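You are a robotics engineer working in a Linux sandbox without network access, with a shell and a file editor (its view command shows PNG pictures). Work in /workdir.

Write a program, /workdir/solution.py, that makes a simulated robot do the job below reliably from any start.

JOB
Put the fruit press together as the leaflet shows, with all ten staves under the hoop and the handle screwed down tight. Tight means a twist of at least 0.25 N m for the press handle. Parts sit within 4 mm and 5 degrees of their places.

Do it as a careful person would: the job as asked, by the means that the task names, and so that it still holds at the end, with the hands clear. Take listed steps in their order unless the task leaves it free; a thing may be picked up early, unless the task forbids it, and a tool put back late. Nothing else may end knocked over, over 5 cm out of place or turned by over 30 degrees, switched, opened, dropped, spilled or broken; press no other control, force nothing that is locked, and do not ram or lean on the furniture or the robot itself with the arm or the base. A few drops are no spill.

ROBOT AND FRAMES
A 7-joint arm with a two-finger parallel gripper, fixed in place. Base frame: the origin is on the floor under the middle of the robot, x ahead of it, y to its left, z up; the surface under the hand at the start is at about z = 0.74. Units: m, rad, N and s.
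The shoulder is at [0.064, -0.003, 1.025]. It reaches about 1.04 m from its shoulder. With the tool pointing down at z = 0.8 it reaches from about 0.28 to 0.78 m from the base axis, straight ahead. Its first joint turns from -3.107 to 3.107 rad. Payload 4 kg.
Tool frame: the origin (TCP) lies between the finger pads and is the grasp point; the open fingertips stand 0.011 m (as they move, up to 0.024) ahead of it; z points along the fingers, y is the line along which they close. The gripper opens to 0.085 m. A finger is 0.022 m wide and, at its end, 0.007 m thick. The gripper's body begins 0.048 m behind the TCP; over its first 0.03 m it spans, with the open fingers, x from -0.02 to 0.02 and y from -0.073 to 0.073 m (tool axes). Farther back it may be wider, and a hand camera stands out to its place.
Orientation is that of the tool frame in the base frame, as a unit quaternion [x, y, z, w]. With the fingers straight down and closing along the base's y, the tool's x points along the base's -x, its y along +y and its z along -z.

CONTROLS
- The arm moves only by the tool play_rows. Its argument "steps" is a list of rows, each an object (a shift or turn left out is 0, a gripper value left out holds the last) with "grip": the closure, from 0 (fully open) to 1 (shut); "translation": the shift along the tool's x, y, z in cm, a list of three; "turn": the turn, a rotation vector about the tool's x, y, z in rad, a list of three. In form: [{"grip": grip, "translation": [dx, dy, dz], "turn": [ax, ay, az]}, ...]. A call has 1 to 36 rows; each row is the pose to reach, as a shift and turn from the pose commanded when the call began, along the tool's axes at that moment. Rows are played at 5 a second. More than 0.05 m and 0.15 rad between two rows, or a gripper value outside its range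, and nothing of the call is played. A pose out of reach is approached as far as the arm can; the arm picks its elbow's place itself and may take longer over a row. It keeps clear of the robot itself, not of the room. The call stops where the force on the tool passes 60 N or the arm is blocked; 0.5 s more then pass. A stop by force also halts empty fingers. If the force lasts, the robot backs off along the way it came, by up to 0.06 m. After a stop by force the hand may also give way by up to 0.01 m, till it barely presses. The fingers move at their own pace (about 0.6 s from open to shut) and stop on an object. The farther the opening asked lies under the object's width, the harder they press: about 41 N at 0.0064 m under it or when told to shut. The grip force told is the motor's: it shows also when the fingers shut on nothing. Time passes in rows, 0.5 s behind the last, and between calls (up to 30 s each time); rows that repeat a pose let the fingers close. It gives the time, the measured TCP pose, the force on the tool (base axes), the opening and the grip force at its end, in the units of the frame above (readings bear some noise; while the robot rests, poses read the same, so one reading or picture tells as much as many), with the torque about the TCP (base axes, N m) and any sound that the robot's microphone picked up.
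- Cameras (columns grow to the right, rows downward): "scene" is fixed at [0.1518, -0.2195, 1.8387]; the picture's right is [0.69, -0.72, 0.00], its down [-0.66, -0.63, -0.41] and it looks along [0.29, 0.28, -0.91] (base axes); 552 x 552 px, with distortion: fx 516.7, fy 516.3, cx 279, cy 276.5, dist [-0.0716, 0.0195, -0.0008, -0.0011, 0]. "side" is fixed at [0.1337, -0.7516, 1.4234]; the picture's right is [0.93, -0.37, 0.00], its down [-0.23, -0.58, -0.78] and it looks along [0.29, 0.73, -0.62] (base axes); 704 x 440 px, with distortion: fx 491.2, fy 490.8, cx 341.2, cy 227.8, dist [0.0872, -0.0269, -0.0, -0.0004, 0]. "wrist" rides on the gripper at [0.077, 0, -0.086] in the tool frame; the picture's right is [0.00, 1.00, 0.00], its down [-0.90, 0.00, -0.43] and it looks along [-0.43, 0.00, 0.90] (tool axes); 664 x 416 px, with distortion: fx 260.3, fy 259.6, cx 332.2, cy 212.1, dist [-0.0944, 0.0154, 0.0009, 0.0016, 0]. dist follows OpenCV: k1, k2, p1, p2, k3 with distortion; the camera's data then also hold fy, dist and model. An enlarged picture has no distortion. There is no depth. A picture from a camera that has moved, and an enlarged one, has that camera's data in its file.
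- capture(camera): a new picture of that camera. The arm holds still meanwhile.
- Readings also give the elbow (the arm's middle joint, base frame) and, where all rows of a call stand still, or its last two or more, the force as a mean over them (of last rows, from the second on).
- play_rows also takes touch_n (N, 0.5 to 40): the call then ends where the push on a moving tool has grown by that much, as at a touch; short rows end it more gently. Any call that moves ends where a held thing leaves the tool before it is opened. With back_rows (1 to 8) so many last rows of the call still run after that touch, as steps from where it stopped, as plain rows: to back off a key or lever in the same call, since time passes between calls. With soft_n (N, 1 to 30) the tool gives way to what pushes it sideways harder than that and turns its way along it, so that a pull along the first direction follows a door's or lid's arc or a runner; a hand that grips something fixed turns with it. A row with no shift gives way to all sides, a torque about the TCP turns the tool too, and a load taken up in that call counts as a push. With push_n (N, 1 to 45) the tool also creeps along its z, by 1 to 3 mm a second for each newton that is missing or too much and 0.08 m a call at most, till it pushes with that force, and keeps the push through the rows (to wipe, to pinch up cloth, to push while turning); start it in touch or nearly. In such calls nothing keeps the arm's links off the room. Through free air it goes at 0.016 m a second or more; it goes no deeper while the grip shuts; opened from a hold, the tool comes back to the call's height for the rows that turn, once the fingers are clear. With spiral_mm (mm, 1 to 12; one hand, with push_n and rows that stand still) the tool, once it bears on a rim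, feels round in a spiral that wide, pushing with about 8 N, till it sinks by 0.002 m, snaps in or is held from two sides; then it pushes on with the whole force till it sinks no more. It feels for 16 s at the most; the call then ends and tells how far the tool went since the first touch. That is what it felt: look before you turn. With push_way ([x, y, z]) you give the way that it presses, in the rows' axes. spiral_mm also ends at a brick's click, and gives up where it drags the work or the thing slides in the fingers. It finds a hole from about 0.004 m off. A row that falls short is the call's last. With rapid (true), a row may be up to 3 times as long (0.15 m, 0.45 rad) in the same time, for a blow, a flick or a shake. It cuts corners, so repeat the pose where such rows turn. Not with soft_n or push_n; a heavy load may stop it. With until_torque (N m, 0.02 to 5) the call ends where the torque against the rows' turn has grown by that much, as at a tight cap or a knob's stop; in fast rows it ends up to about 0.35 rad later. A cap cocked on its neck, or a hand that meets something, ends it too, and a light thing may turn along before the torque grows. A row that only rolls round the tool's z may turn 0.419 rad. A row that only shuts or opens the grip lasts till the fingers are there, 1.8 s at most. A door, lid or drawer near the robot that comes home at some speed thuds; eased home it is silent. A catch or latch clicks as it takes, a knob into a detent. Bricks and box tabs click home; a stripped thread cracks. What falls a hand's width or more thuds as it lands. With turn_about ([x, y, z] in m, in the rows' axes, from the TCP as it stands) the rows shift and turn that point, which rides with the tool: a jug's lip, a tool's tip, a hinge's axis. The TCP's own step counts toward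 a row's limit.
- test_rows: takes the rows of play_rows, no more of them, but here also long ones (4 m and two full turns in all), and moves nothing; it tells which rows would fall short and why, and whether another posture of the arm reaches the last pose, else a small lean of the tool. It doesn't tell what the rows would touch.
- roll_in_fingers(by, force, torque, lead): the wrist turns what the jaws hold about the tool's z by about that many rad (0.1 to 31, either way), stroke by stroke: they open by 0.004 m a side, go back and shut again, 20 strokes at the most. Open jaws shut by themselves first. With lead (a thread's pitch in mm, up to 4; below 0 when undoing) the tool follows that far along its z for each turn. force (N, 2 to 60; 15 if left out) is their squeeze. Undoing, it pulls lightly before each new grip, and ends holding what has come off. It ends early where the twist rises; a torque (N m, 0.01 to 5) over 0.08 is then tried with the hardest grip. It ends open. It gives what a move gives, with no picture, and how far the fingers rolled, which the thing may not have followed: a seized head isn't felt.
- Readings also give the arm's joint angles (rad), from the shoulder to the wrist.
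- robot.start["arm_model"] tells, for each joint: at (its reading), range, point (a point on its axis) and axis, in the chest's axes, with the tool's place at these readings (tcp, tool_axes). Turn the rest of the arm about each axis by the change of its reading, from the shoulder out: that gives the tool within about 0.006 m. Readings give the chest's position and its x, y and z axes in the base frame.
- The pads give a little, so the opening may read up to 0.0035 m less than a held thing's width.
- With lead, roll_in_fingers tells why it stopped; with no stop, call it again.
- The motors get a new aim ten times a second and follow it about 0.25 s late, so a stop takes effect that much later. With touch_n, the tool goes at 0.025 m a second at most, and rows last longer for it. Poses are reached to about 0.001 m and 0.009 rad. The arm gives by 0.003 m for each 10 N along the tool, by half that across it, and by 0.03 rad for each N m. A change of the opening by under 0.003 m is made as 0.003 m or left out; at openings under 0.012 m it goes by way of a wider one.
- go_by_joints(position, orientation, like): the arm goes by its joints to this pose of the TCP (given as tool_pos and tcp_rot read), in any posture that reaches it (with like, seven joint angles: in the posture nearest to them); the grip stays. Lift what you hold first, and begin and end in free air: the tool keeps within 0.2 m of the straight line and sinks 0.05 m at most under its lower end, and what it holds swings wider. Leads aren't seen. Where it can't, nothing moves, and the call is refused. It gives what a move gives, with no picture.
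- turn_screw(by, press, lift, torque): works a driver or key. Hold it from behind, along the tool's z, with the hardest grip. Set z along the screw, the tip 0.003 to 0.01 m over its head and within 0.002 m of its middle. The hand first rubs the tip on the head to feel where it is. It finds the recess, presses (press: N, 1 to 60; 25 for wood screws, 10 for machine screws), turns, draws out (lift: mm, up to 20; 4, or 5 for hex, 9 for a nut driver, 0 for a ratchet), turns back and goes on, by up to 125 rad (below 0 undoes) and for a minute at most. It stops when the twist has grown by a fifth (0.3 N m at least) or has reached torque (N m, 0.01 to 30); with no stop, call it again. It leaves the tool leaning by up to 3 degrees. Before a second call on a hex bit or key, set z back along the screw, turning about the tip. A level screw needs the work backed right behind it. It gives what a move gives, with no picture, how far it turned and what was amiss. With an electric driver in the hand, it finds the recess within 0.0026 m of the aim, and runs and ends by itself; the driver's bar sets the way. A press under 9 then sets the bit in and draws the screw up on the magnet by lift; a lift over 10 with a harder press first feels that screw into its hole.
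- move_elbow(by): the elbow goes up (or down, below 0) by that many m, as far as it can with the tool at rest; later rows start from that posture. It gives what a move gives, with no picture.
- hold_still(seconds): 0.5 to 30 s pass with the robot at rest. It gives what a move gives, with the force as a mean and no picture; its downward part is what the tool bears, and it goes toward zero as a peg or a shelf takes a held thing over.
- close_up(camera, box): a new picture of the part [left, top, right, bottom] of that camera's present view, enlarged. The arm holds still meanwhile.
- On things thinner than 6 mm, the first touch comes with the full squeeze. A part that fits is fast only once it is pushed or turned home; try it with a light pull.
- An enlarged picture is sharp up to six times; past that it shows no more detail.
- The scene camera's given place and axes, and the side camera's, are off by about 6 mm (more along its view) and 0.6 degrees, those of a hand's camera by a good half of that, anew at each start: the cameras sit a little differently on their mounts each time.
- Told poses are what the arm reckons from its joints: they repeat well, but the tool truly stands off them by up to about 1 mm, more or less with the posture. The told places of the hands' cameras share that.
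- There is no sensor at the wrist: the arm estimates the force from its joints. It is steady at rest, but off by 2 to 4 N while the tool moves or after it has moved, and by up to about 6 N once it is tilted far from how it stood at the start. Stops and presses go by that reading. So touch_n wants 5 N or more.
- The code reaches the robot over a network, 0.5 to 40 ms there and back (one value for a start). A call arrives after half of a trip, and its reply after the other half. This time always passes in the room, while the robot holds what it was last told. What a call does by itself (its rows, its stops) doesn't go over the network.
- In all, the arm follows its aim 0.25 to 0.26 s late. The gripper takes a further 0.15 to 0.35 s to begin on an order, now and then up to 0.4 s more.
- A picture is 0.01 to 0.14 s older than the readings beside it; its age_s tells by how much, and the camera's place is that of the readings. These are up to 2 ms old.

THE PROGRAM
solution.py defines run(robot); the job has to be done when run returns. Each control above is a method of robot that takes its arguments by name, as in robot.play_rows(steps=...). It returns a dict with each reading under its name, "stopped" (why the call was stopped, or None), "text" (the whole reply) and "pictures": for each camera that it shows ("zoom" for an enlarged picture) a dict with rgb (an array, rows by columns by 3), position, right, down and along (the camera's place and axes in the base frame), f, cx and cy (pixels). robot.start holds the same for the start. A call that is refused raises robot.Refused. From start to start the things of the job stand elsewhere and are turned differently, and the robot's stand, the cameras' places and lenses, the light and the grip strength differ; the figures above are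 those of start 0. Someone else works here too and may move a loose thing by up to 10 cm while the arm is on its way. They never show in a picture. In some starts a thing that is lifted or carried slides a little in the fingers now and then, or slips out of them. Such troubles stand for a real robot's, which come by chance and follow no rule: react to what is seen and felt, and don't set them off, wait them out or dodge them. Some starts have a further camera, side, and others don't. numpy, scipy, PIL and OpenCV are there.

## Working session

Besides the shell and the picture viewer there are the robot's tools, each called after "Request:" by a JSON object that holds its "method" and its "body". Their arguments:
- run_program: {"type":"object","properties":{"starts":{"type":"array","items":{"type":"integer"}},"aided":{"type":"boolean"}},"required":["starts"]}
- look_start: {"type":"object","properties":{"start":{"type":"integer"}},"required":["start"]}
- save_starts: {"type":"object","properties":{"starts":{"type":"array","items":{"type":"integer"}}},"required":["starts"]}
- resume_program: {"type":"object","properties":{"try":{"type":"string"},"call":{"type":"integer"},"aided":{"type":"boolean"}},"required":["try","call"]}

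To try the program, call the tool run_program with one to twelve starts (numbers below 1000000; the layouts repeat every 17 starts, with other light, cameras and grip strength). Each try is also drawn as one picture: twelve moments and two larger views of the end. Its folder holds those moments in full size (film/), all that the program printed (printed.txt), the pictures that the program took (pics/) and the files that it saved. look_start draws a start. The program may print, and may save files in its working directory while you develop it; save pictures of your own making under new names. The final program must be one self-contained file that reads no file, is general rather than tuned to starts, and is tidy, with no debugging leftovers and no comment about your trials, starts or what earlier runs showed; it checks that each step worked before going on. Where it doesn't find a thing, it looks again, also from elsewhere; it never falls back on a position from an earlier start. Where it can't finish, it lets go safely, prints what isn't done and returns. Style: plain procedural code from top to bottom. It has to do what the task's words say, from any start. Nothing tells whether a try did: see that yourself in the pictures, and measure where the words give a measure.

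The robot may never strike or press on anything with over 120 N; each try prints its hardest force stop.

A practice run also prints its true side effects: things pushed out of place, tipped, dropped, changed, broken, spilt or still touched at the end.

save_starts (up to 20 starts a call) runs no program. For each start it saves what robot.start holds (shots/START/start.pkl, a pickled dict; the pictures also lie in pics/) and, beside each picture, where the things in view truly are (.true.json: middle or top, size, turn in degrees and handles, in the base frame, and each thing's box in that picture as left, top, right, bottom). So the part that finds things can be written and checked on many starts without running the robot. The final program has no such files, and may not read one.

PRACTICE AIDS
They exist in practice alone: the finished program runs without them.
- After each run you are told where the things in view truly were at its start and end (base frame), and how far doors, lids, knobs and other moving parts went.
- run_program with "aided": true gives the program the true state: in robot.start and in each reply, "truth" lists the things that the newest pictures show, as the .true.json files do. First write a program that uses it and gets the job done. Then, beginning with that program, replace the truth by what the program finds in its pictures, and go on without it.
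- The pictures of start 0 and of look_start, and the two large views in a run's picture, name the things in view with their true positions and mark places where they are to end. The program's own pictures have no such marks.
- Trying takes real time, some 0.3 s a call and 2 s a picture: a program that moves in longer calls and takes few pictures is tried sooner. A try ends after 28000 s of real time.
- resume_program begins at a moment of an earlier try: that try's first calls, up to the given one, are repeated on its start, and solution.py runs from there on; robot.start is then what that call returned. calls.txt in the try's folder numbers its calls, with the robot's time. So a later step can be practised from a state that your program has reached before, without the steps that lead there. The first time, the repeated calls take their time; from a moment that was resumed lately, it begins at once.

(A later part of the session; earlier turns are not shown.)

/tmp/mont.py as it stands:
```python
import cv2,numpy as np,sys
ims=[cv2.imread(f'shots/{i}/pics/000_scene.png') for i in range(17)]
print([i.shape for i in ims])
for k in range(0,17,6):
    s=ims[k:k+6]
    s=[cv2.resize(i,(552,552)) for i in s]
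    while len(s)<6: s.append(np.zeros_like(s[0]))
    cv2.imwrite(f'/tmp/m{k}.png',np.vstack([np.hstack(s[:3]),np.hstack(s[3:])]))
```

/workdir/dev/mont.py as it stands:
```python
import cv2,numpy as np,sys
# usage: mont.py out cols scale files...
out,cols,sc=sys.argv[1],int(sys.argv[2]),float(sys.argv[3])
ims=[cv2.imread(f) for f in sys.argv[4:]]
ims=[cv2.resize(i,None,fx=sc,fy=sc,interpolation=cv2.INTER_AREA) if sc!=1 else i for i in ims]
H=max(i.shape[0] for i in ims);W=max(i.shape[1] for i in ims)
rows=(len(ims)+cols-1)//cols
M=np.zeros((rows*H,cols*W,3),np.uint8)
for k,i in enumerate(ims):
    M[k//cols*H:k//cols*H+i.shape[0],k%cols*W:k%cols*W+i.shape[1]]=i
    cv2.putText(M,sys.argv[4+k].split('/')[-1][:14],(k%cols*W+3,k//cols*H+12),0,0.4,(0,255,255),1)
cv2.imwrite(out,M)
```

Request:
{"method": "run_program", "body": {"starts": [12,13,14,15,16]}}

```text
start 12: the program ran to its end; ended at 19 s after 32 calls; force stops 0; side effects: none; picture: runs/008_start12/film.png
truly, at the start (base frame, m): oak stave middle [0.443, 0.398, 0.787], turned -124.0 degrees; oak stave middle [0.412, 0.292, 0.787], turned -32.0 degrees; oak stave middle [0.499, 0.103, 0.787], turned -22.0 degrees; oak stave middle [0.377, 0.196, 0.787], turned -97.0 degrees; oak stave middle [0.493, 0.169, 0.787], turned 12.0 degrees; oak stave middle [0.316, 0.027, 0.787], turned 132.0 degrees; oak stave middle [0.671, 0.365, 0.787], turned -152.0 degrees; oak stave middle [0.761, 0.158, 0.787], turned 65.0 degrees; oak stave middle [0.48, 0.478, 0.787], turned 98.0 degrees; oak stave middle [0.416, 0.157, 0.787], turned -106.0 degrees; drain plate middle [0.493, -0.297, 0.749], turned 58.0 degrees; pressing disc middle [0.725, -0.311, 0.754], turned -176.0 degrees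; pressure block middle [0.346, 0.436, 0.752], turned 39.0 degrees; pressure block middle [0.652, 0.458, 0.752], turned 93.0 degrees; basket hoop middle [0.84, -0.109, 0.749], turned -138.0 degrees; thrust collar middle [0.463, -0.41, 0.746], turned 79.0 degrees
truly, at the end (base frame, m): oak stave middle [0.443, 0.398, 0.787], turned -124.0 degrees; oak stave middle [0.412, 0.292, 0.787], turned -32.0 degrees; oak stave middle [0.499, 0.103, 0.787], turned -22.0 degrees; oak stave middle [0.377, 0.196, 0.787], turned -97.0 degrees; oak stave middle [0.493, 0.169, 0.787], turned 12.0 degrees; oak stave middle [0.316, 0.027, 0.787], turned 132.0 degrees; oak stave middle [0.671, 0.365, 0.787], turned -152.0 degrees; oak stave middle [0.761, 0.158, 0.787], turned 65.0 degrees; oak stave middle [0.48, 0.478, 0.787], turned 98.0 degrees; oak stave middle [0.416, 0.157, 0.787], turned -106.0 degrees; drain plate middle [0.493, -0.297, 0.749], turned 58.0 degrees; pressing disc middle [0.725, -0.311, 0.754], turned -176.0 degrees; pressure block middle [0.346, 0.436, 0.752], turned 39.0 degrees; pressure block middle [0.652, 0.458, 0.752], turned 93.0 degrees; basket hoop middle [0.84, -0.109, 0.749], turned -138.0 degrees; thrust collar middle [0.463, -0.41, 0.746], turned 79.0 degrees
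real 38 cpu 0

start 13: the program ran to its end; ended at 17 s after 32 calls; force stops 0; side effects: none; picture: runs/008_start13/film.png
truly, at the start (base frame, m): oak stave middle [0.76, -0.088, 0.787], turned 135.0 degrees; oak stave middle [0.352, 0.22, 0.787], turned -153.0 degrees; oak stave middle [0.561, -0.124, 0.787], turned -9.0 degrees; oak stave middle [0.717, 0.287, 0.787], turned 158.0 degrees; oak stave middle [0.724, 0.021, 0.787], turned -18.0 degrees; oak stave middle [0.671, 0.096, 0.787], turned -88.0 degrees; oak stave middle [0.588, 0.251, 0.787], turned -98.0 degrees; oak stave middle [0.31, -0.083, 0.787], turned 6.0 degrees; oak stave middle [0.782, 0.097, 0.787], turned -152.0 degrees; oak stave middle [0.766, -0.135, 0.787], turned -111.0 degrees; drain plate middle [0.384, -0.515, 0.749], turned -53.0 degrees; pressing disc middle [0.728, -0.552, 0.754], turned -5.0 degrees; pressure block middle [0.457, 0.087, 0.752], turned -162.0 degrees; pressure block middle [0.617, 0.356, 0.752], turned 124.0 degrees; basket hoop middle [0.896, -0.343, 0.749], turned 146.0 degrees; thrust collar middle [0.362, -0.279, 0.746], turned 14.0 degrees
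truly, at the end (base frame, m): oak stave middle [0.76, -0.088, 0.787], turned 135.0 degrees; oak stave middle [0.352, 0.22, 0.787], turned -153.0 degrees; oak stave middle [0.561, -0.124, 0.787], turned -9.0 degrees; oak stave middle [0.717, 0.287, 0.787], turned 158.0 degrees; oak stave middle [0.724, 0.021, 0.787], turned -18.0 degrees; oak stave middle [0.671, 0.096, 0.787], turned -88.0 degrees; oak stave middle [0.588, 0.251, 0.787], turned -98.0 degrees; oak stave middle [0.31, -0.083, 0.787], turned 6.0 degrees; oak stave middle [0.782, 0.097, 0.787], turned -152.0 degrees; oak stave middle [0.766, -0.135, 0.787], turned -111.0 degrees; drain plate middle [0.384, -0.515, 0.749], turned -53.0 degrees; pressing disc middle [0.728, -0.552, 0.754], turned -5.0 degrees; pressure block middle [0.457, 0.087, 0.752], turned -162.0 degrees; pressure block middle [0.617, 0.356, 0.752], turned 124.0 degrees; basket hoop middle [0.896, -0.343, 0.749], turned 146.0 degrees; thrust collar middle [0.362, -0.279, 0.746], turned 14.0 degrees
real 38 cpu 0

start 14: the program ran to its end; ended at 19 s after 32 calls; force stops 0; side effects: none; picture: runs/008_start14/film.png
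truly, at the start (base frame, m): oak stave middle [0.55, 0.119, 0.787], turned -72.0 degrees; oak stave middle [0.715, 0.187, 0.787], turned -134.0 degrees; oak stave middle [0.737, -0.001, 0.787], turned 117.0 degrees; oak stave middle [0.421, 0.142, 0.787], turned 151.0 degrees; oak stave middle [0.486, 0.026, 0.787], turned -111.0 degrees; oak stave middle [0.422, -0.008, 0.787], turned 124.0 degrees; oak stave middle [0.776, -0.106, 0.787], turned -38.0 degrees; oak stave middle [0.572, 0.059, 0.787], turned 11.0 degrees; oak stave middle [0.729, -0.069, 0.787], turned 161.0 degrees; oak stave middle [0.703, 0.104, 0.787], turned -65.0 degrees; drain plate middle [0.49, -0.353, 0.749], turned 113.0 degrees; pressing disc middle [0.655, -0.284, 0.754], turned -1.0 degrees; pressure block middle [0.461, 0.265, 0.752], turned -78.0 degrees; pressure block middle [0.71, 0.346, 0.752], turned 80.0 degrees; basket hoop middle [0.931, -0.115, 0.749], turned -75.0 degrees; thrust collar middle [0.709, -0.454, 0.746], turned 153.0 degrees
truly, at the end (base frame, m): oak stave middle [0.55, 0.119, 0.787], turned -72.0 degrees; oak stave middle [0.715, 0.187, 0.787], turned -134.0 degrees; oak stave middle [0.737, -0.001, 0.787], turned 117.0 degrees; oak stave middle [0.421, 0.142, 0.787], turned 151.0 degrees; oak stave middle [0.486, 0.026, 0.787], turned -111.0 degrees; oak stave middle [0.422, -0.008, 0.787], turned 124.0 degrees; oak stave middle [0.776, -0.106, 0.787], turned -38.0 degrees; oak stave middle [0.572, 0.059, 0.787], turned 11.0 degrees; oak stave middle [0.729, -0.069, 0.787], turned 161.0 degrees; oak stave middle [0.703, 0.104, 0.787], turned -65.0 degrees; drain plate middle [0.49, -0.353, 0.749], turned 113.0 degrees; pressing disc middle [0.655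, -0.284, 0.754], turned -1.0 degrees; pressure block middle [0.461, 0.265, 0.752], turned -78.0 degrees; pressure block middle [0.71, 0.346, 0.752], turned 80.0 degrees; basket hoop middle [0.931, -0.115, 0.749], turned -75.0 degrees; thrust collar middle [0.709, -0.454, 0.746], turned 153.0 degrees
real 42 cpu 0

start 15: the program ran to its end; ended at 19 s after 32 calls; force stops 0; side effects: none; picture: runs/008_start15/film.png
truly, at the start (base frame, m): oak stave middle [0.608, 0.085, 0.787], turned -161.0 degrees; oak stave middle [0.438, 0.332, 0.787], turned -162.0 degrees; oak stave middle [0.386, 0.33, 0.787], turned 8.0 degrees; oak stave middle [0.394, 0.112, 0.787], turned -116.0 degrees; oak stave middle [0.479, 0.141, 0.787], turned -156.0 degrees; oak stave middle [0.741, 0.082, 0.787], turned 141.0 degrees; oak stave middle [0.724, 0.528, 0.787], turned 109.0 degrees; oak stave middle [0.649, 0.402, 0.787], turned -122.0 degrees; oak stave middle [0.341, 0.22, 0.787], turned -65.0 degrees; oak stave middle [0.425, 0.014, 0.787], turned -147.0 degrees; drain plate middle [0.413, -0.332, 0.749], turned 80.0 degrees; pressing disc middle [0.566, -0.305, 0.754], turned -87.0 degrees; pressure block middle [0.547, 0.523, 0.752], turned 66.0 degrees; pressure block middle [0.538, 0.44, 0.752], turned 104.0 degrees; basket hoop middle [0.856, -0.164, 0.749], turned 12.0 degrees; thrust collar middle [0.745, -0.346, 0.746], turned 149.0 degrees
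truly, at the end (base frame, m): oak stave middle [0.608, 0.085, 0.787], turned -161.0 degrees; oak stave middle [0.438, 0.332, 0.787], turned -162.0 degrees; oak stave middle [0.386, 0.33, 0.787], turned 8.0 degrees; oak stave middle [0.394, 0.112, 0.787], turned -116.0 degrees; oak stave middle [0.479, 0.141, 0.787], turned -156.0 degrees; oak stave middle [0.741, 0.082, 0.787], turned 141.0 degrees; oak stave middle [0.724, 0.528, 0.787], turned 109.0 degrees; oak stave middle [0.649, 0.402, 0.787], turned -122.0 degrees; oak stave middle [0.341, 0.22, 0.787], turned -65.0 degrees; oak stave middle [0.425, 0.014, 0.787], turned -147.0 degrees; drain plate middle [0.413, -0.332, 0.749], turned 80.0 degrees; pressing disc middle [0.566, -0.305, 0.754], turned -87.0 degrees; pressure block middle [0.547, 0.523, 0.752], turned 66.0 degrees; pressure block middle [0.538, 0.44, 0.752], turned 104.0 degrees; basket hoop middle [0.856, -0.164, 0.749], turned 12.0 degrees; thrust collar middle [0.745, -0.346, 0.746], turned 149.0 degrees
real 41 cpu 0

start 16: the program ran to its end; ended at 17 s after 32 calls; force stops 0; side effects: none; picture: runs/008_start16/film.png
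truly, at the start (base frame, m): oak stave middle [0.434, 0.155, 0.787], turned 149.0 degrees; oak stave middle [0.549, -0.05, 0.787], turned -45.0 degrees; oak stave middle [0.68, 0.227, 0.787], turned 62.0 degrees; oak stave middle [0.765, 0.173, 0.787], turned -112.0 degrees; oak stave middle [0.395, 0.031, 0.787], turned -84.0 degrees; oak stave middle [0.639, -0.022, 0.787], turned -125.0 degrees; oak stave middle [0.633, 0.354, 0.787], turned 120.0 degrees; oak stave middle [0.677, 0.037, 0.787], turned -85.0 degrees; oak stave middle [0.472, 0.063, 0.787], turned 53.0 degrees; oak stave middle [0.529, 0.397, 0.787], turned 167.0 degrees; drain plate middle [0.391, -0.293, 0.749], turned 93.0 degrees; pressing disc middle [0.762, -0.459, 0.754], turned -126.0 degrees; pressure block middle [0.75, 0.271, 0.752], turned 113.0 degrees; pressure block middle [0.345, 0.173, 0.752], turned -19.0 degrees; basket hoop middle [0.867, -0.182, 0.749], turned -176.0 degrees; thrust collar middle [0.486, -0.522, 0.746], turned 123.0 degrees
truly, at the end (base frame, m): oak stave middle [0.434, 0.155, 0.787], turned 149.0 degrees; oak stave middle [0.549, -0.05, 0.787], turned -45.0 degrees; oak stave middle [0.68, 0.227, 0.787], turned 62.0 degrees; oak stave middle [0.765, 0.173, 0.787], turned -112.0 degrees; oak stave middle [0.395, 0.031, 0.787], turned -84.0 degrees; oak stave middle [0.639, -0.022, 0.787], turned -125.0 degrees; oak stave middle [0.633, 0.354, 0.787], turned 120.0 degrees; oak stave middle [0.677, 0.037, 0.787], turned -85.0 degrees; oak stave middle [0.472, 0.063, 0.787], turned 53.0 degrees; oak stave middle [0.529, 0.397, 0.787], turned 167.0 degrees; drain plate middle [0.391, -0.293, 0.749], turned 93.0 degrees; pressing disc middle [0.762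, -0.459, 0.754], turned -126.0 degrees; pressure block middle [0.75, 0.271, 0.752], turned 113.0 degrees; pressure block middle [0.345, 0.173, 0.752], turned -19.0 degrees; basket hoop middle [0.867, -0.182, 0.749], turned -176.0 degrees; thrust collar middle [0.486, -0.522, 0.746], turned 123.0 degrees
real 38 cpu 0
```

```bash
cd /workdir; python3 dev/mont.py /tmp/a.png 3 0.66 $(ls runs/007_start9/pics/*zoom.png | awk 'NR%3==0') runs/007_start9/pics/000_wrist.png; f=""; for i in 1 2 3 4 5 6 7 8 10 11 12 13; do d=$(ls -d runs/00[78]_start$i); f="$f $(ls $d/pics/*zoom.png | awk 'NR==18')"; done; python3 dev/mont.py /tmp/b.png 3 0.66 $f
```

```text
(no output)
```

View /tmp/a.png

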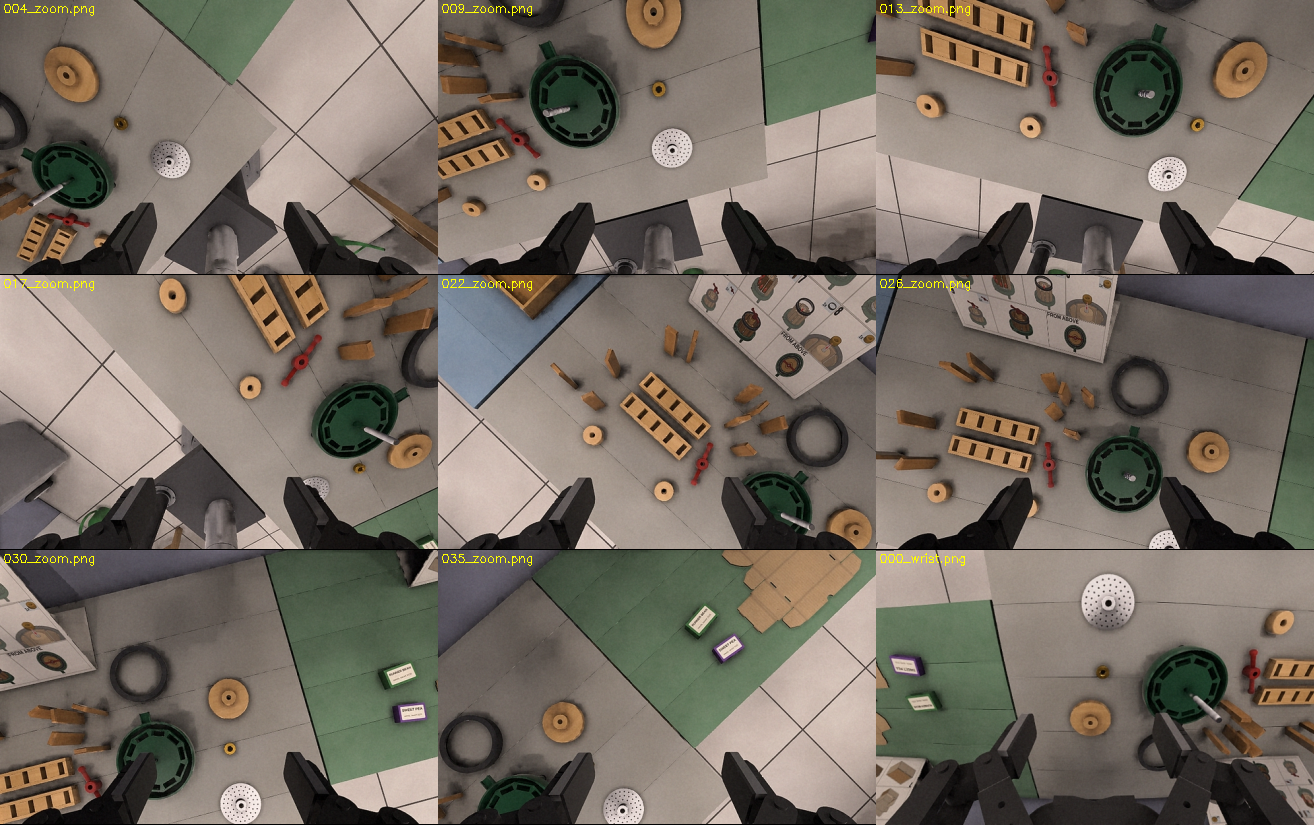

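View /tmp/b.png

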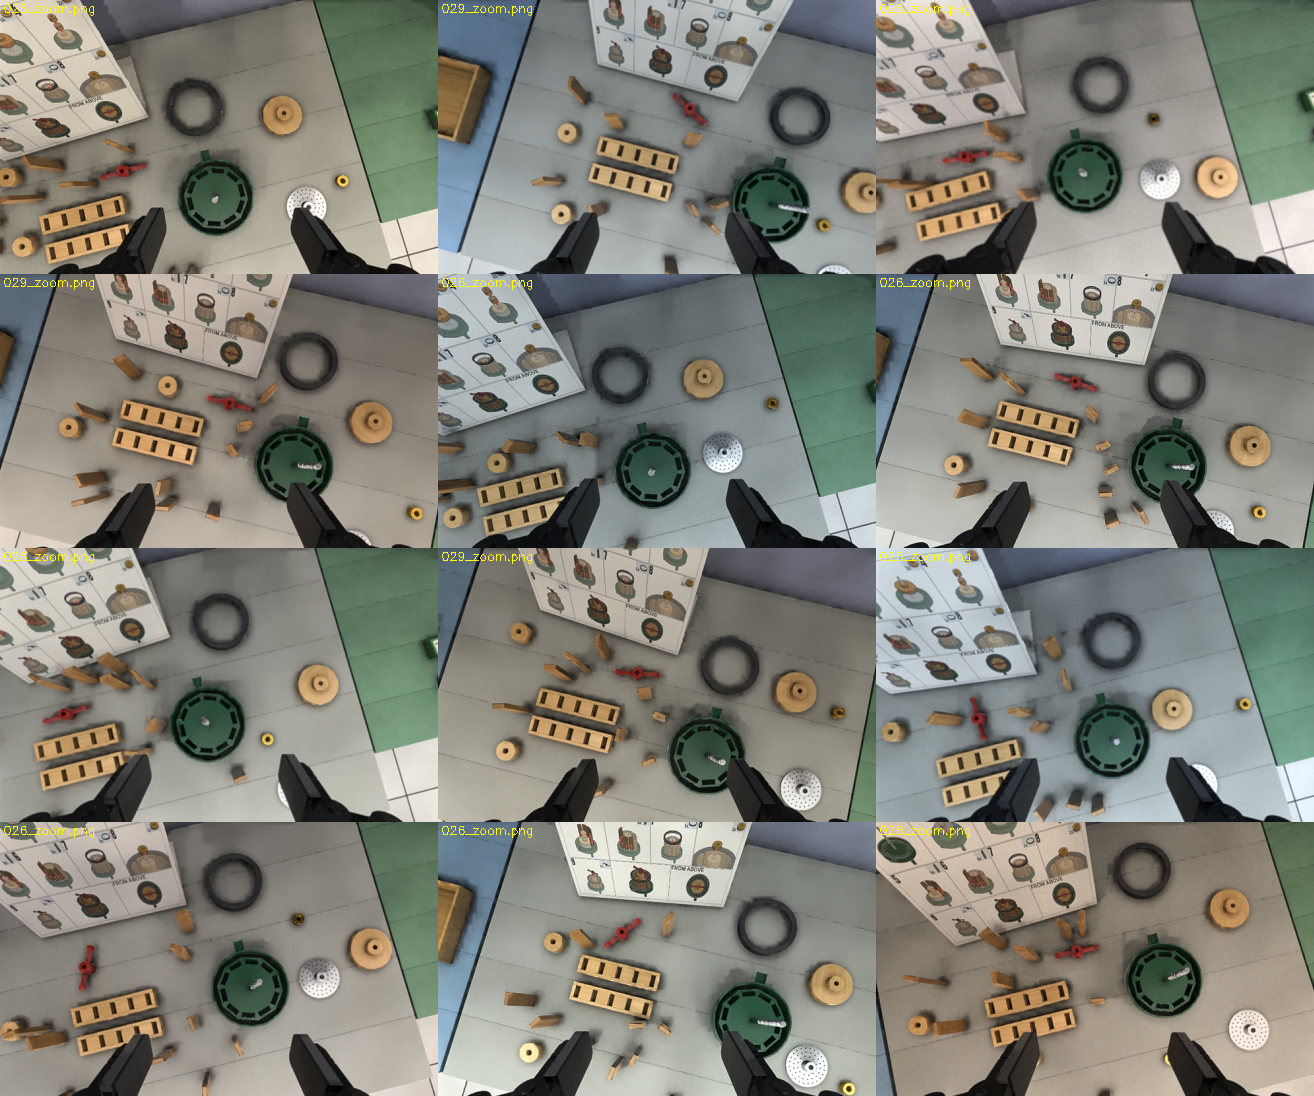

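```bash
cd /workdir; ls; ls dev dev/src; cat dev/src/*.py
```

```text
dev
pics
runs
shots
solution.py
start0
dev:
build.py
cal5.pkl
e1.py
e2.py
e3.py
e4.py
explib.py
fit0.py
hand.py
hook.py
lib.py
log5.pkl
m1.py
m2.py
m3.py
mont.py
src
truth.pkl

dev/src:
10_head.py
20_motion.py
"""Puts the fruit press together, guided by the camera on the hand.

Order, as on the leaflet: drain plate, pressing disc, two blocks, ten staves,
hoop, collar, handle. Lengths are in metres and angles in radians.
"""
from types import SimpleNamespace

import cv2
import numpy as np
from scipy.spatial.transform import Rotation

UP = np.array([0.0, 0.0, 1.0])

# The arm and the hand.
SHOULDER = np.array([0.06, 0.0, 1.025])
UPPER_ARM, FOREARM, WRIST_TO_TCP = 0.4208, 0.3144, 0.3096
REACH_MIN, REACH_MAX = 0.255, 0.726
FULL_OPENING = 0.085
PALM = 0.048

state = SimpleNamespace()


class Trouble(Exception):
    """A step did not go as it should."""


# ---------------------------------------------------------------- geometry

def wrap(angle, period=2 * np.pi):
    return (angle + period / 2) % period - period / 2


def turn(vector):
    return Rotation.from_rotvec(vector).as_matrix()


def turn_vector(matrix):
    return Rotation.from_matrix(matrix).as_rotvec()


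def heading(angle):
    return np.array([np.cos(angle), np.sin(angle), 0.0])


def bearing(vector):
    return np.arctan2(vector[1], vector[0])


def norm(vectors):
    return np.linalg.norm(vectors, axis=-1)


def swing(start, end):
    """The rotation vector that takes one unit vector to another by the shortest way."""
    axis = np.cross(start, end)
    return axis * np.arctan2(norm(axis), start @ end) / max(norm(axis), 1e-12)


def hand_axes(yaw, pitch=0.0):
    """Fingers down, camera towards yaw; a positive pitch points the fingers that way too."""
    axes = np.column_stack([heading(yaw), -heading(yaw + np.pi / 2), -UP])
    return axes @ turn([0.0, pitch, 0.0])


def yaw_and_lean(axes):
    lean = swing(-UP, axes[:, 2])
    return bearing(turn(-lean) @ axes[:, 0]), lean


# ------------------------------------------------------------------ motion

def wrist_offset(position, axes):
    return position - WRIST_TO_TCP * axes[:, 2] - SHOULDER


def posture(position, axes):
    """The joint angles, near enough, that give this pose with the elbow up."""
    wrist = wrist_offset(position, axes)
    span = np.clip(norm(wrist), 0.12, UPPER_ARM + FOREARM - 1e-4)
    elbow = np.arccos((span ** 2 - UPPER_ARM ** 2 - FOREARM ** 2) / (2 * UPPER_ARM * FOREARM))
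    shoulder = (np.arctan2(norm(wrist[:2]), wrist[2])
                - np.arctan2(FOREARM * np.sin(elbow), UPPER_ARM + FOREARM * np.cos(elbow)))
    local = (turn(UP * bearing(wrist)) @ turn([0.0, shoulder + elbow, 0.0])).T @ axes
    return np.array([bearing(wrist), shoulder, 0.0, elbow, -bearing(local[:, 2]),
                     np.arccos(np.clip(local[2, 2], -1, 1)), np.arctan2(local[2, 1], local[2, 0])])


def reachable(position, axes):
    joints = posture(position, axes)
    return (REACH_MIN <= norm(wrist_offset(position, axes)) <= REACH_MAX
            and abs(joints[4]) < 1.3 and 0.25 < joints[5] < 1.98 and abs(joints[6]) < 2.8)


def lean_into_reach(position, axes, ahead=0.0):
    """Leans a pose, about a point ahead of the TCP, just as far as the arm needs."""
    pivot = position + ahead * axes[:, 2]
    for _ in range(200):
        wrist = wrist_offset(position, axes)
        if REACH_MIN <= norm(wrist) <= REACH_MAX:
            break
        way = np.cross(axes[:, 2], wrist)
        axes = turn(way / norm(way) * (0.004 if norm(wrist) > REACH_MAX else -0.004)) @ axes
        position = pivot - ahead * axes[:, 2]
    return position, axes


def note(reply):
    state.reply = reply
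    state.position = np.array(reply["tool_pos"])
    state.axes = Rotation.from_quat(reply["tcp_rot"]).as_matrix()
    state.opening = reply["width"]
    return reply


def leg(start, goal, step):
    """Poses along a straight line, turning the way round that the last joint allows.

    Start and goal are (position, axes, angle of the last joint).
    """
    ends = []
    for position, axes, joint in (start, goal):
        yaw, lean = yaw_and_lean(axes)
        about = bearing(wrist_offset(position, axes)) + joint
        ends.append(np.r_[position, about + wrap(yaw - about), lean])
    change = ends[1] - ends[0]
    count = int(max(norm(change[:3]) / step, np.hypot(change[3], norm(change[4:])) / 0.135)) + 1
    poses = [ends[0] + change * (k + 1) / count for k in range(count)]
    return [(pose[:3], turn(pose[4:]) @ hand_axes(pose[3])) for pose in poses]


def play(poses, opening=None, **options):
    """Plays poses as rows; False if the arm stopped before the last."""
    for first in range(0, len(poses), 20):
        rows = [{"translation": (100 * state.axes.T @ (position - state.position)).tolist(),
                 "turn": turn_vector(state.axes.T @ axes).tolist()}
                for position, axes in poses[first:first + 20]]
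        if opening is not None:
            rows[0]["grip"] = float(np.clip(1 - opening / FULL_OPENING, 0, 1))
        reply = note(state.robot.play_rows(steps=rows, **options))
        position, axes = poses[first + len(rows) - 1]
        if (reply["stopped"] or norm(position - state.position) > 0.012
                or norm(turn_vector(axes @ state.axes.T)) > 0.06):
            return False
    return True


def move(*stations, opening=None, ahead=0.0, **options):
    """Moves through stations (position, axes, length of a row); False if stopped on the way."""
    poses, last = [], (state.position, state.axes, state.reply["joint angles"][6])
    for position, axes, step in stations:
        position, axes = lean_into_reach(position, axes, ahead)
        goal = (position, axes, posture(position, axes)[6])
        poses += [lean_into_reach(*pose, ahead) for pose in leg(last, goal, step)]
        last = goal
    return play(poses, opening, **options)


def set_opening(opening):
    note(state.robot.play_rows(steps=[{"grip": float(np.clip(1 - opening / FULL_OPENING, 0, 1))}]))


def raise_elbow():
    """Brings the arm back to its plain posture if the elbow has wandered off to a side."""
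    if abs(state.reply["joint angles"][2]) < 1.2:
        return
    try:
        note(state.robot.go_by_joints(position=state.position.tolist(),
                                      orientation=Rotation.from_matrix(state.axes).as_quat().tolist(),
                                      like=posture(state.position, state.axes).tolist()))
    except state.robot.Refused:
        pass
```

```bash
cd /workdir/dev; cat build.py hook.py lib.py fit0.py e4.py mont.py; ls ../runs; ls ../runs/007_start0 ../runs/007_start0/pics
```

```text
import sys,glob,re
# build.py [final | extra files...]
s=''.join(open(f).read() for f in sorted(glob.glob('/workdir/dev/src/*.py')))
if sys.argv[1:]==['final']:
    s=''.join(l for l in s.splitlines(True) if not l.lstrip().startswith('dbg('))
    s=s.rstrip()+'\n'
else:
    s+=''.join(open(f).read() for f in sys.argv[1:])+open('/workdir/dev/hook.py').read()
open('/workdir/solution.py','w').write(s); compile(s,'solution.py','exec'); print(len(s.splitlines()),'lines')


# ---- development hook
import pickle as _pk, time as _tm
_run = run
_LOG = []
_F = open('dbg.txt', 'w')
class _Spy:
    def __init__(s, r):
        s.r = r; s.start = r.start; s.Refused = r.Refused
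    def __getattr__(s, n):
        f = getattr(s.r, n)
        def g(**k):
            r = f(**k)
            e = {a: b for a, b in r.items() if a != 'pictures'}
            e['pictures'] = {a: {x: y for x, y in b.items() if x != 'rgb'} for a, b in r.get('pictures', {}).items()}
            _LOG.append((n, k, e))
            if r.get('stopped'): print('  [call %d stopped: %s]' % (len(_LOG), r['stopped']), file=_F)
            return r
        return g
def dbg(*a):
    print('%3d %5.1f' % (len(_LOG), state.reply['t']), *a, flush=True, file=_F)
def run(robot):
    np.set_printoptions(precision=4, suppress=True, linewidth=200)
    t = _tm.time(); c = _tm.process_time()
    try:
        _run(_Spy(robot))
    finally:
        _pk.dump(({a: b for a, b in robot.start.items() if a != 'pictures'}, _LOG), open('log.pkl', 'wb'))
        print('real %.0f cpu %.0f' % (_tm.time() - t, _tm.process_time() - c))
import glob,pickle,json,os,time
for _f in sorted(glob.glob('/workdir/dev/src/*.py')): exec(compile(open(_f).read(),_f,'exec'))
np.set_printoptions(precision=4,suppress=True,linewidth=200)
def dbg(*a): print(*a)
TRUTH=pickle.load(open('/workdir/dev/truth.pkl','rb'))
import pickle,numpy as np,cv2
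from scipy.spatial.transform import Rotation as Rot
from scipy.ndimage import map_coordinates, gaussian_filter
from scipy.optimize import least_squares
np.set_printoptions(precision=4,suppress=True,linewidth=200)
def mkview(c):
    v=dict(c); v['C']=np.array([c['right'],c['down'],c['along']]).T; 
    v['img']=cv2.GaussianBlur(np.sqrt(c['rgb'].astype(np.float32)+4)*16,(0,0),0.7); return v
def proj(v,P,cal=np.zeros(6)):
    q=((P-v['position'])@v['C']-cal[:3])@Rot.from_rotvec(cal[3:]).as_matrix()
    return np.c_[v['cx']+v['f']*q[:,0]/q[:,2],v['cy']+v['f']*q[:,1]/q[:,2]]
def search(v,P,T,w,cal):
    u=proj(v,P,cal); t=proj(v,P+T*1e-4,cal)-u; t/=np.linalg.norm(t,axis=1)[:,None]; n=np.c_[-t[:,1],t[:,0]]
    s=np.arange(-w-1,w+1.01,0.5); prof=0
    for k in (-1.5,0,1.5):
        g=(u[:,None]+n[:,None]*s[None,:,None]+k*t[:,None]).astype(np.float32)
        prof=prof+cv2.remap(v['img'],g[...,0],g[...,1],cv2.INTER_LINEAR,borderMode=cv2.BORDER_REPLICATE)/3
    G=np.linalg.norm(prof[:,2:]-prof[:,:-2],axis=2); s=s[1:-1]
    j=np.argmax((G*np.exp(-0.5*(s/w)**2))[:,1:-1],1)+1; i=np.arange(len(j))
    a,b,c=G[i,j-1],G[i,j],G[i,j+1]; d=np.clip(0.5*(a-c)/np.minimum(a-2*b+c,-1e-6),-1,1)
    H,W=v['img'].shape[:2]
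    ok=(b>3)&(b>=a)&(b>=c)&(u[:,0]>w)&(u[:,0]<W-w)&(u[:,1]>w)&(u[:,1]<H-w)
    return u+n*(s[j]+d*0.5)[:,None],n,ok
def fit(views,model,x,cal,fitcal,ws):
    x=np.array(x,float); n=len(x)
    for w in ws:
        M=[search(v,*model(x,v),w,cal) for v in views]
        def res(y):
            c=y[n:] if fitcal else cal
            return np.concatenate([(((proj(v,model(y[:n],v)[0],c)-m[0])*m[1]).sum(1))[m[2]] for v,m in zip(views,M)])
        r=least_squares(res,np.r_[x,cal] if fitcal else x,loss='cauchy',f_scale=max(0.5,w/4),x_scale=1e-3,max_nfev=15)
        x=r.x[:n]; cal=r.x[n:] if fitcal else cal
    print('n',len(r.fun),'med',np.median(abs(r.fun)))
    return x,cal
def draw(v,P,cal,sc=1.5,g=0.6):
    im=cv2.resize(v['rgb'][:,:,::-1].copy(),None,fx=sc,fy=sc,interpolation=cv2.INTER_CUBIC); im=(255*(im/255.)**g).astype(np.uint8)
    for u in (proj(v,P,cal)+0.5)*sc-0.5: 
        if abs(u).max()<5000: cv2.circle(im,(int(u[0]*16),int(u[1]*16)),12,(0,0,255),-1,cv2.LINE_AA,4)
    return im
def circ(c,r,n=60):
    a=np.arange(n)*2*np.pi/n; e=np.c_[np.cos(a),np.sin(a),0*a]
    return c+r*e,np.c_[-e[:,1],e[:,0],0*a]
def seg(a,b,n):
    a=np.array(a);b=np.array(b); s=(np.arange(n)+1)/(n+1)
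    return a+(b-a)*s[:,None],np.tile((b-a)/np.linalg.norm(b-a),(n,1))
def cat(L): return np.vstack([l[0] for l in L]),np.vstack([l[1] for l in L])
def tri(vs,us):
    A=0;b=0
    for v,u in zip(vs,us):
        d=v['C']@np.array([(u[0]-v['cx'])/v['f'],(u[1]-v['cy'])/v['f'],1]); d/=np.linalg.norm(d); M=np.eye(3)-np.outer(d,d); A=A+M; b=b+M@v['position']
    return np.linalg.solve(A,b)
def run(robot):
    state.robot=robot; note(robot.start)
    def at(az,r,z,pitch,roll=0):
        return (np.r_[SHOULDER[:2],z]+heading(az)*r, hand_axes(az+roll,pitch),0.045)
    side=1 if state.position[1]>0 else -1
    first=True
    st=[at(a*side,0.39,1.15,0) for a in (0.9,0.3,-0.3,-0.9)]+[at(a*side,0.47,1.15,0.5) for a in (-0.75,-0.25,0.25,0.75)]
    greens=[]
    for s in st:
        ok=move(s)
        if first: raise_elbow(); first=False
        dbg(ok,state.reply['joint angles'])
        for box in ([0,0,380,238],[284,0,664,238],[66,0,598,333]):
            c=robot.close_up(camera='wrist',box=box)['pictures']['zoom']
import cv2,numpy as np,sys
# usage: mont.py out cols scale files...
out,cols,sc=sys.argv[1],int(sys.argv[2]),float(sys.argv[3])
ims=[cv2.imread(f) for f in sys.argv[4:]]
ims=[cv2.resize(i,None,fx=sc,fy=sc,interpolation=cv2.INTER_AREA) if sc!=1 else i for i in ims]
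H=max(i.shape[0] for i in ims);W=max(i.shape[1] for i in ims)
rows=(len(ims)+cols-1)//cols
M=np.zeros((rows*H,cols*W,3),np.uint8)
for k,i in enumerate(ims):
    M[k//cols*H:k//cols*H+i.shape[0],k%cols*W:k%cols*W+i.shape[1]]=i
    cv2.putText(M,sys.argv[4+k].split('/')[-1][:14],(k%cols*W+3,k//cols*H+12),0,0.4,(0,255,255),1)
cv2.imwrite(out,M)
002_start0
003_start0
004_start0
005_start0
006_start8
006_start9
007_start0
007_start1
007_start10
007_start11
007_start2
007_start3
007_start4
007_start5
007_start6
007_start7
007_start8
007_start9
008_start12
008_start13
008_start14
008_start15
008_start16
../runs/007_start0:
calls.txt
film
film.png
log.pkl
pics
printed.txt
solution.py

../runs/007_start0/pics:
000_scene.json
000_scene.png
000_side.json
000_side.png
000_wrist.json
000_wrist.png
002_zoom.json
002_zoom.png
003_zoom.json
003_zoom.png
004_zoom.json
004_zoom.png
007_zoom.json
007_zoom.png
008_zoom.json
008_zoom.png
009_zoom.json
009_zoom.png
011_zoom.json
011_zoom.png
012_zoom.json
012_zoom.png
013_zoom.json
013_zoom.png
015_zoom.json
015_zoom.png
016_zoom.json
016_zoom.png
017_zoom.json
017_zoom.png
020_zoom.json
020_zoom.png
021_zoom.json
021_zoom.png
022_zoom.json
022_zoom.png
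024_zoom.json
024_zoom.png
025_zoom.json
025_zoom.png
026_zoom.json
026_zoom.png
029_zoom.json
029_zoom.png
030_zoom.json
030_zoom.png
031_zoom.json
031_zoom.png
033_zoom.json
033_zoom.png
034_zoom.json
034_zoom.png
035_zoom.json
035_zoom.png
```

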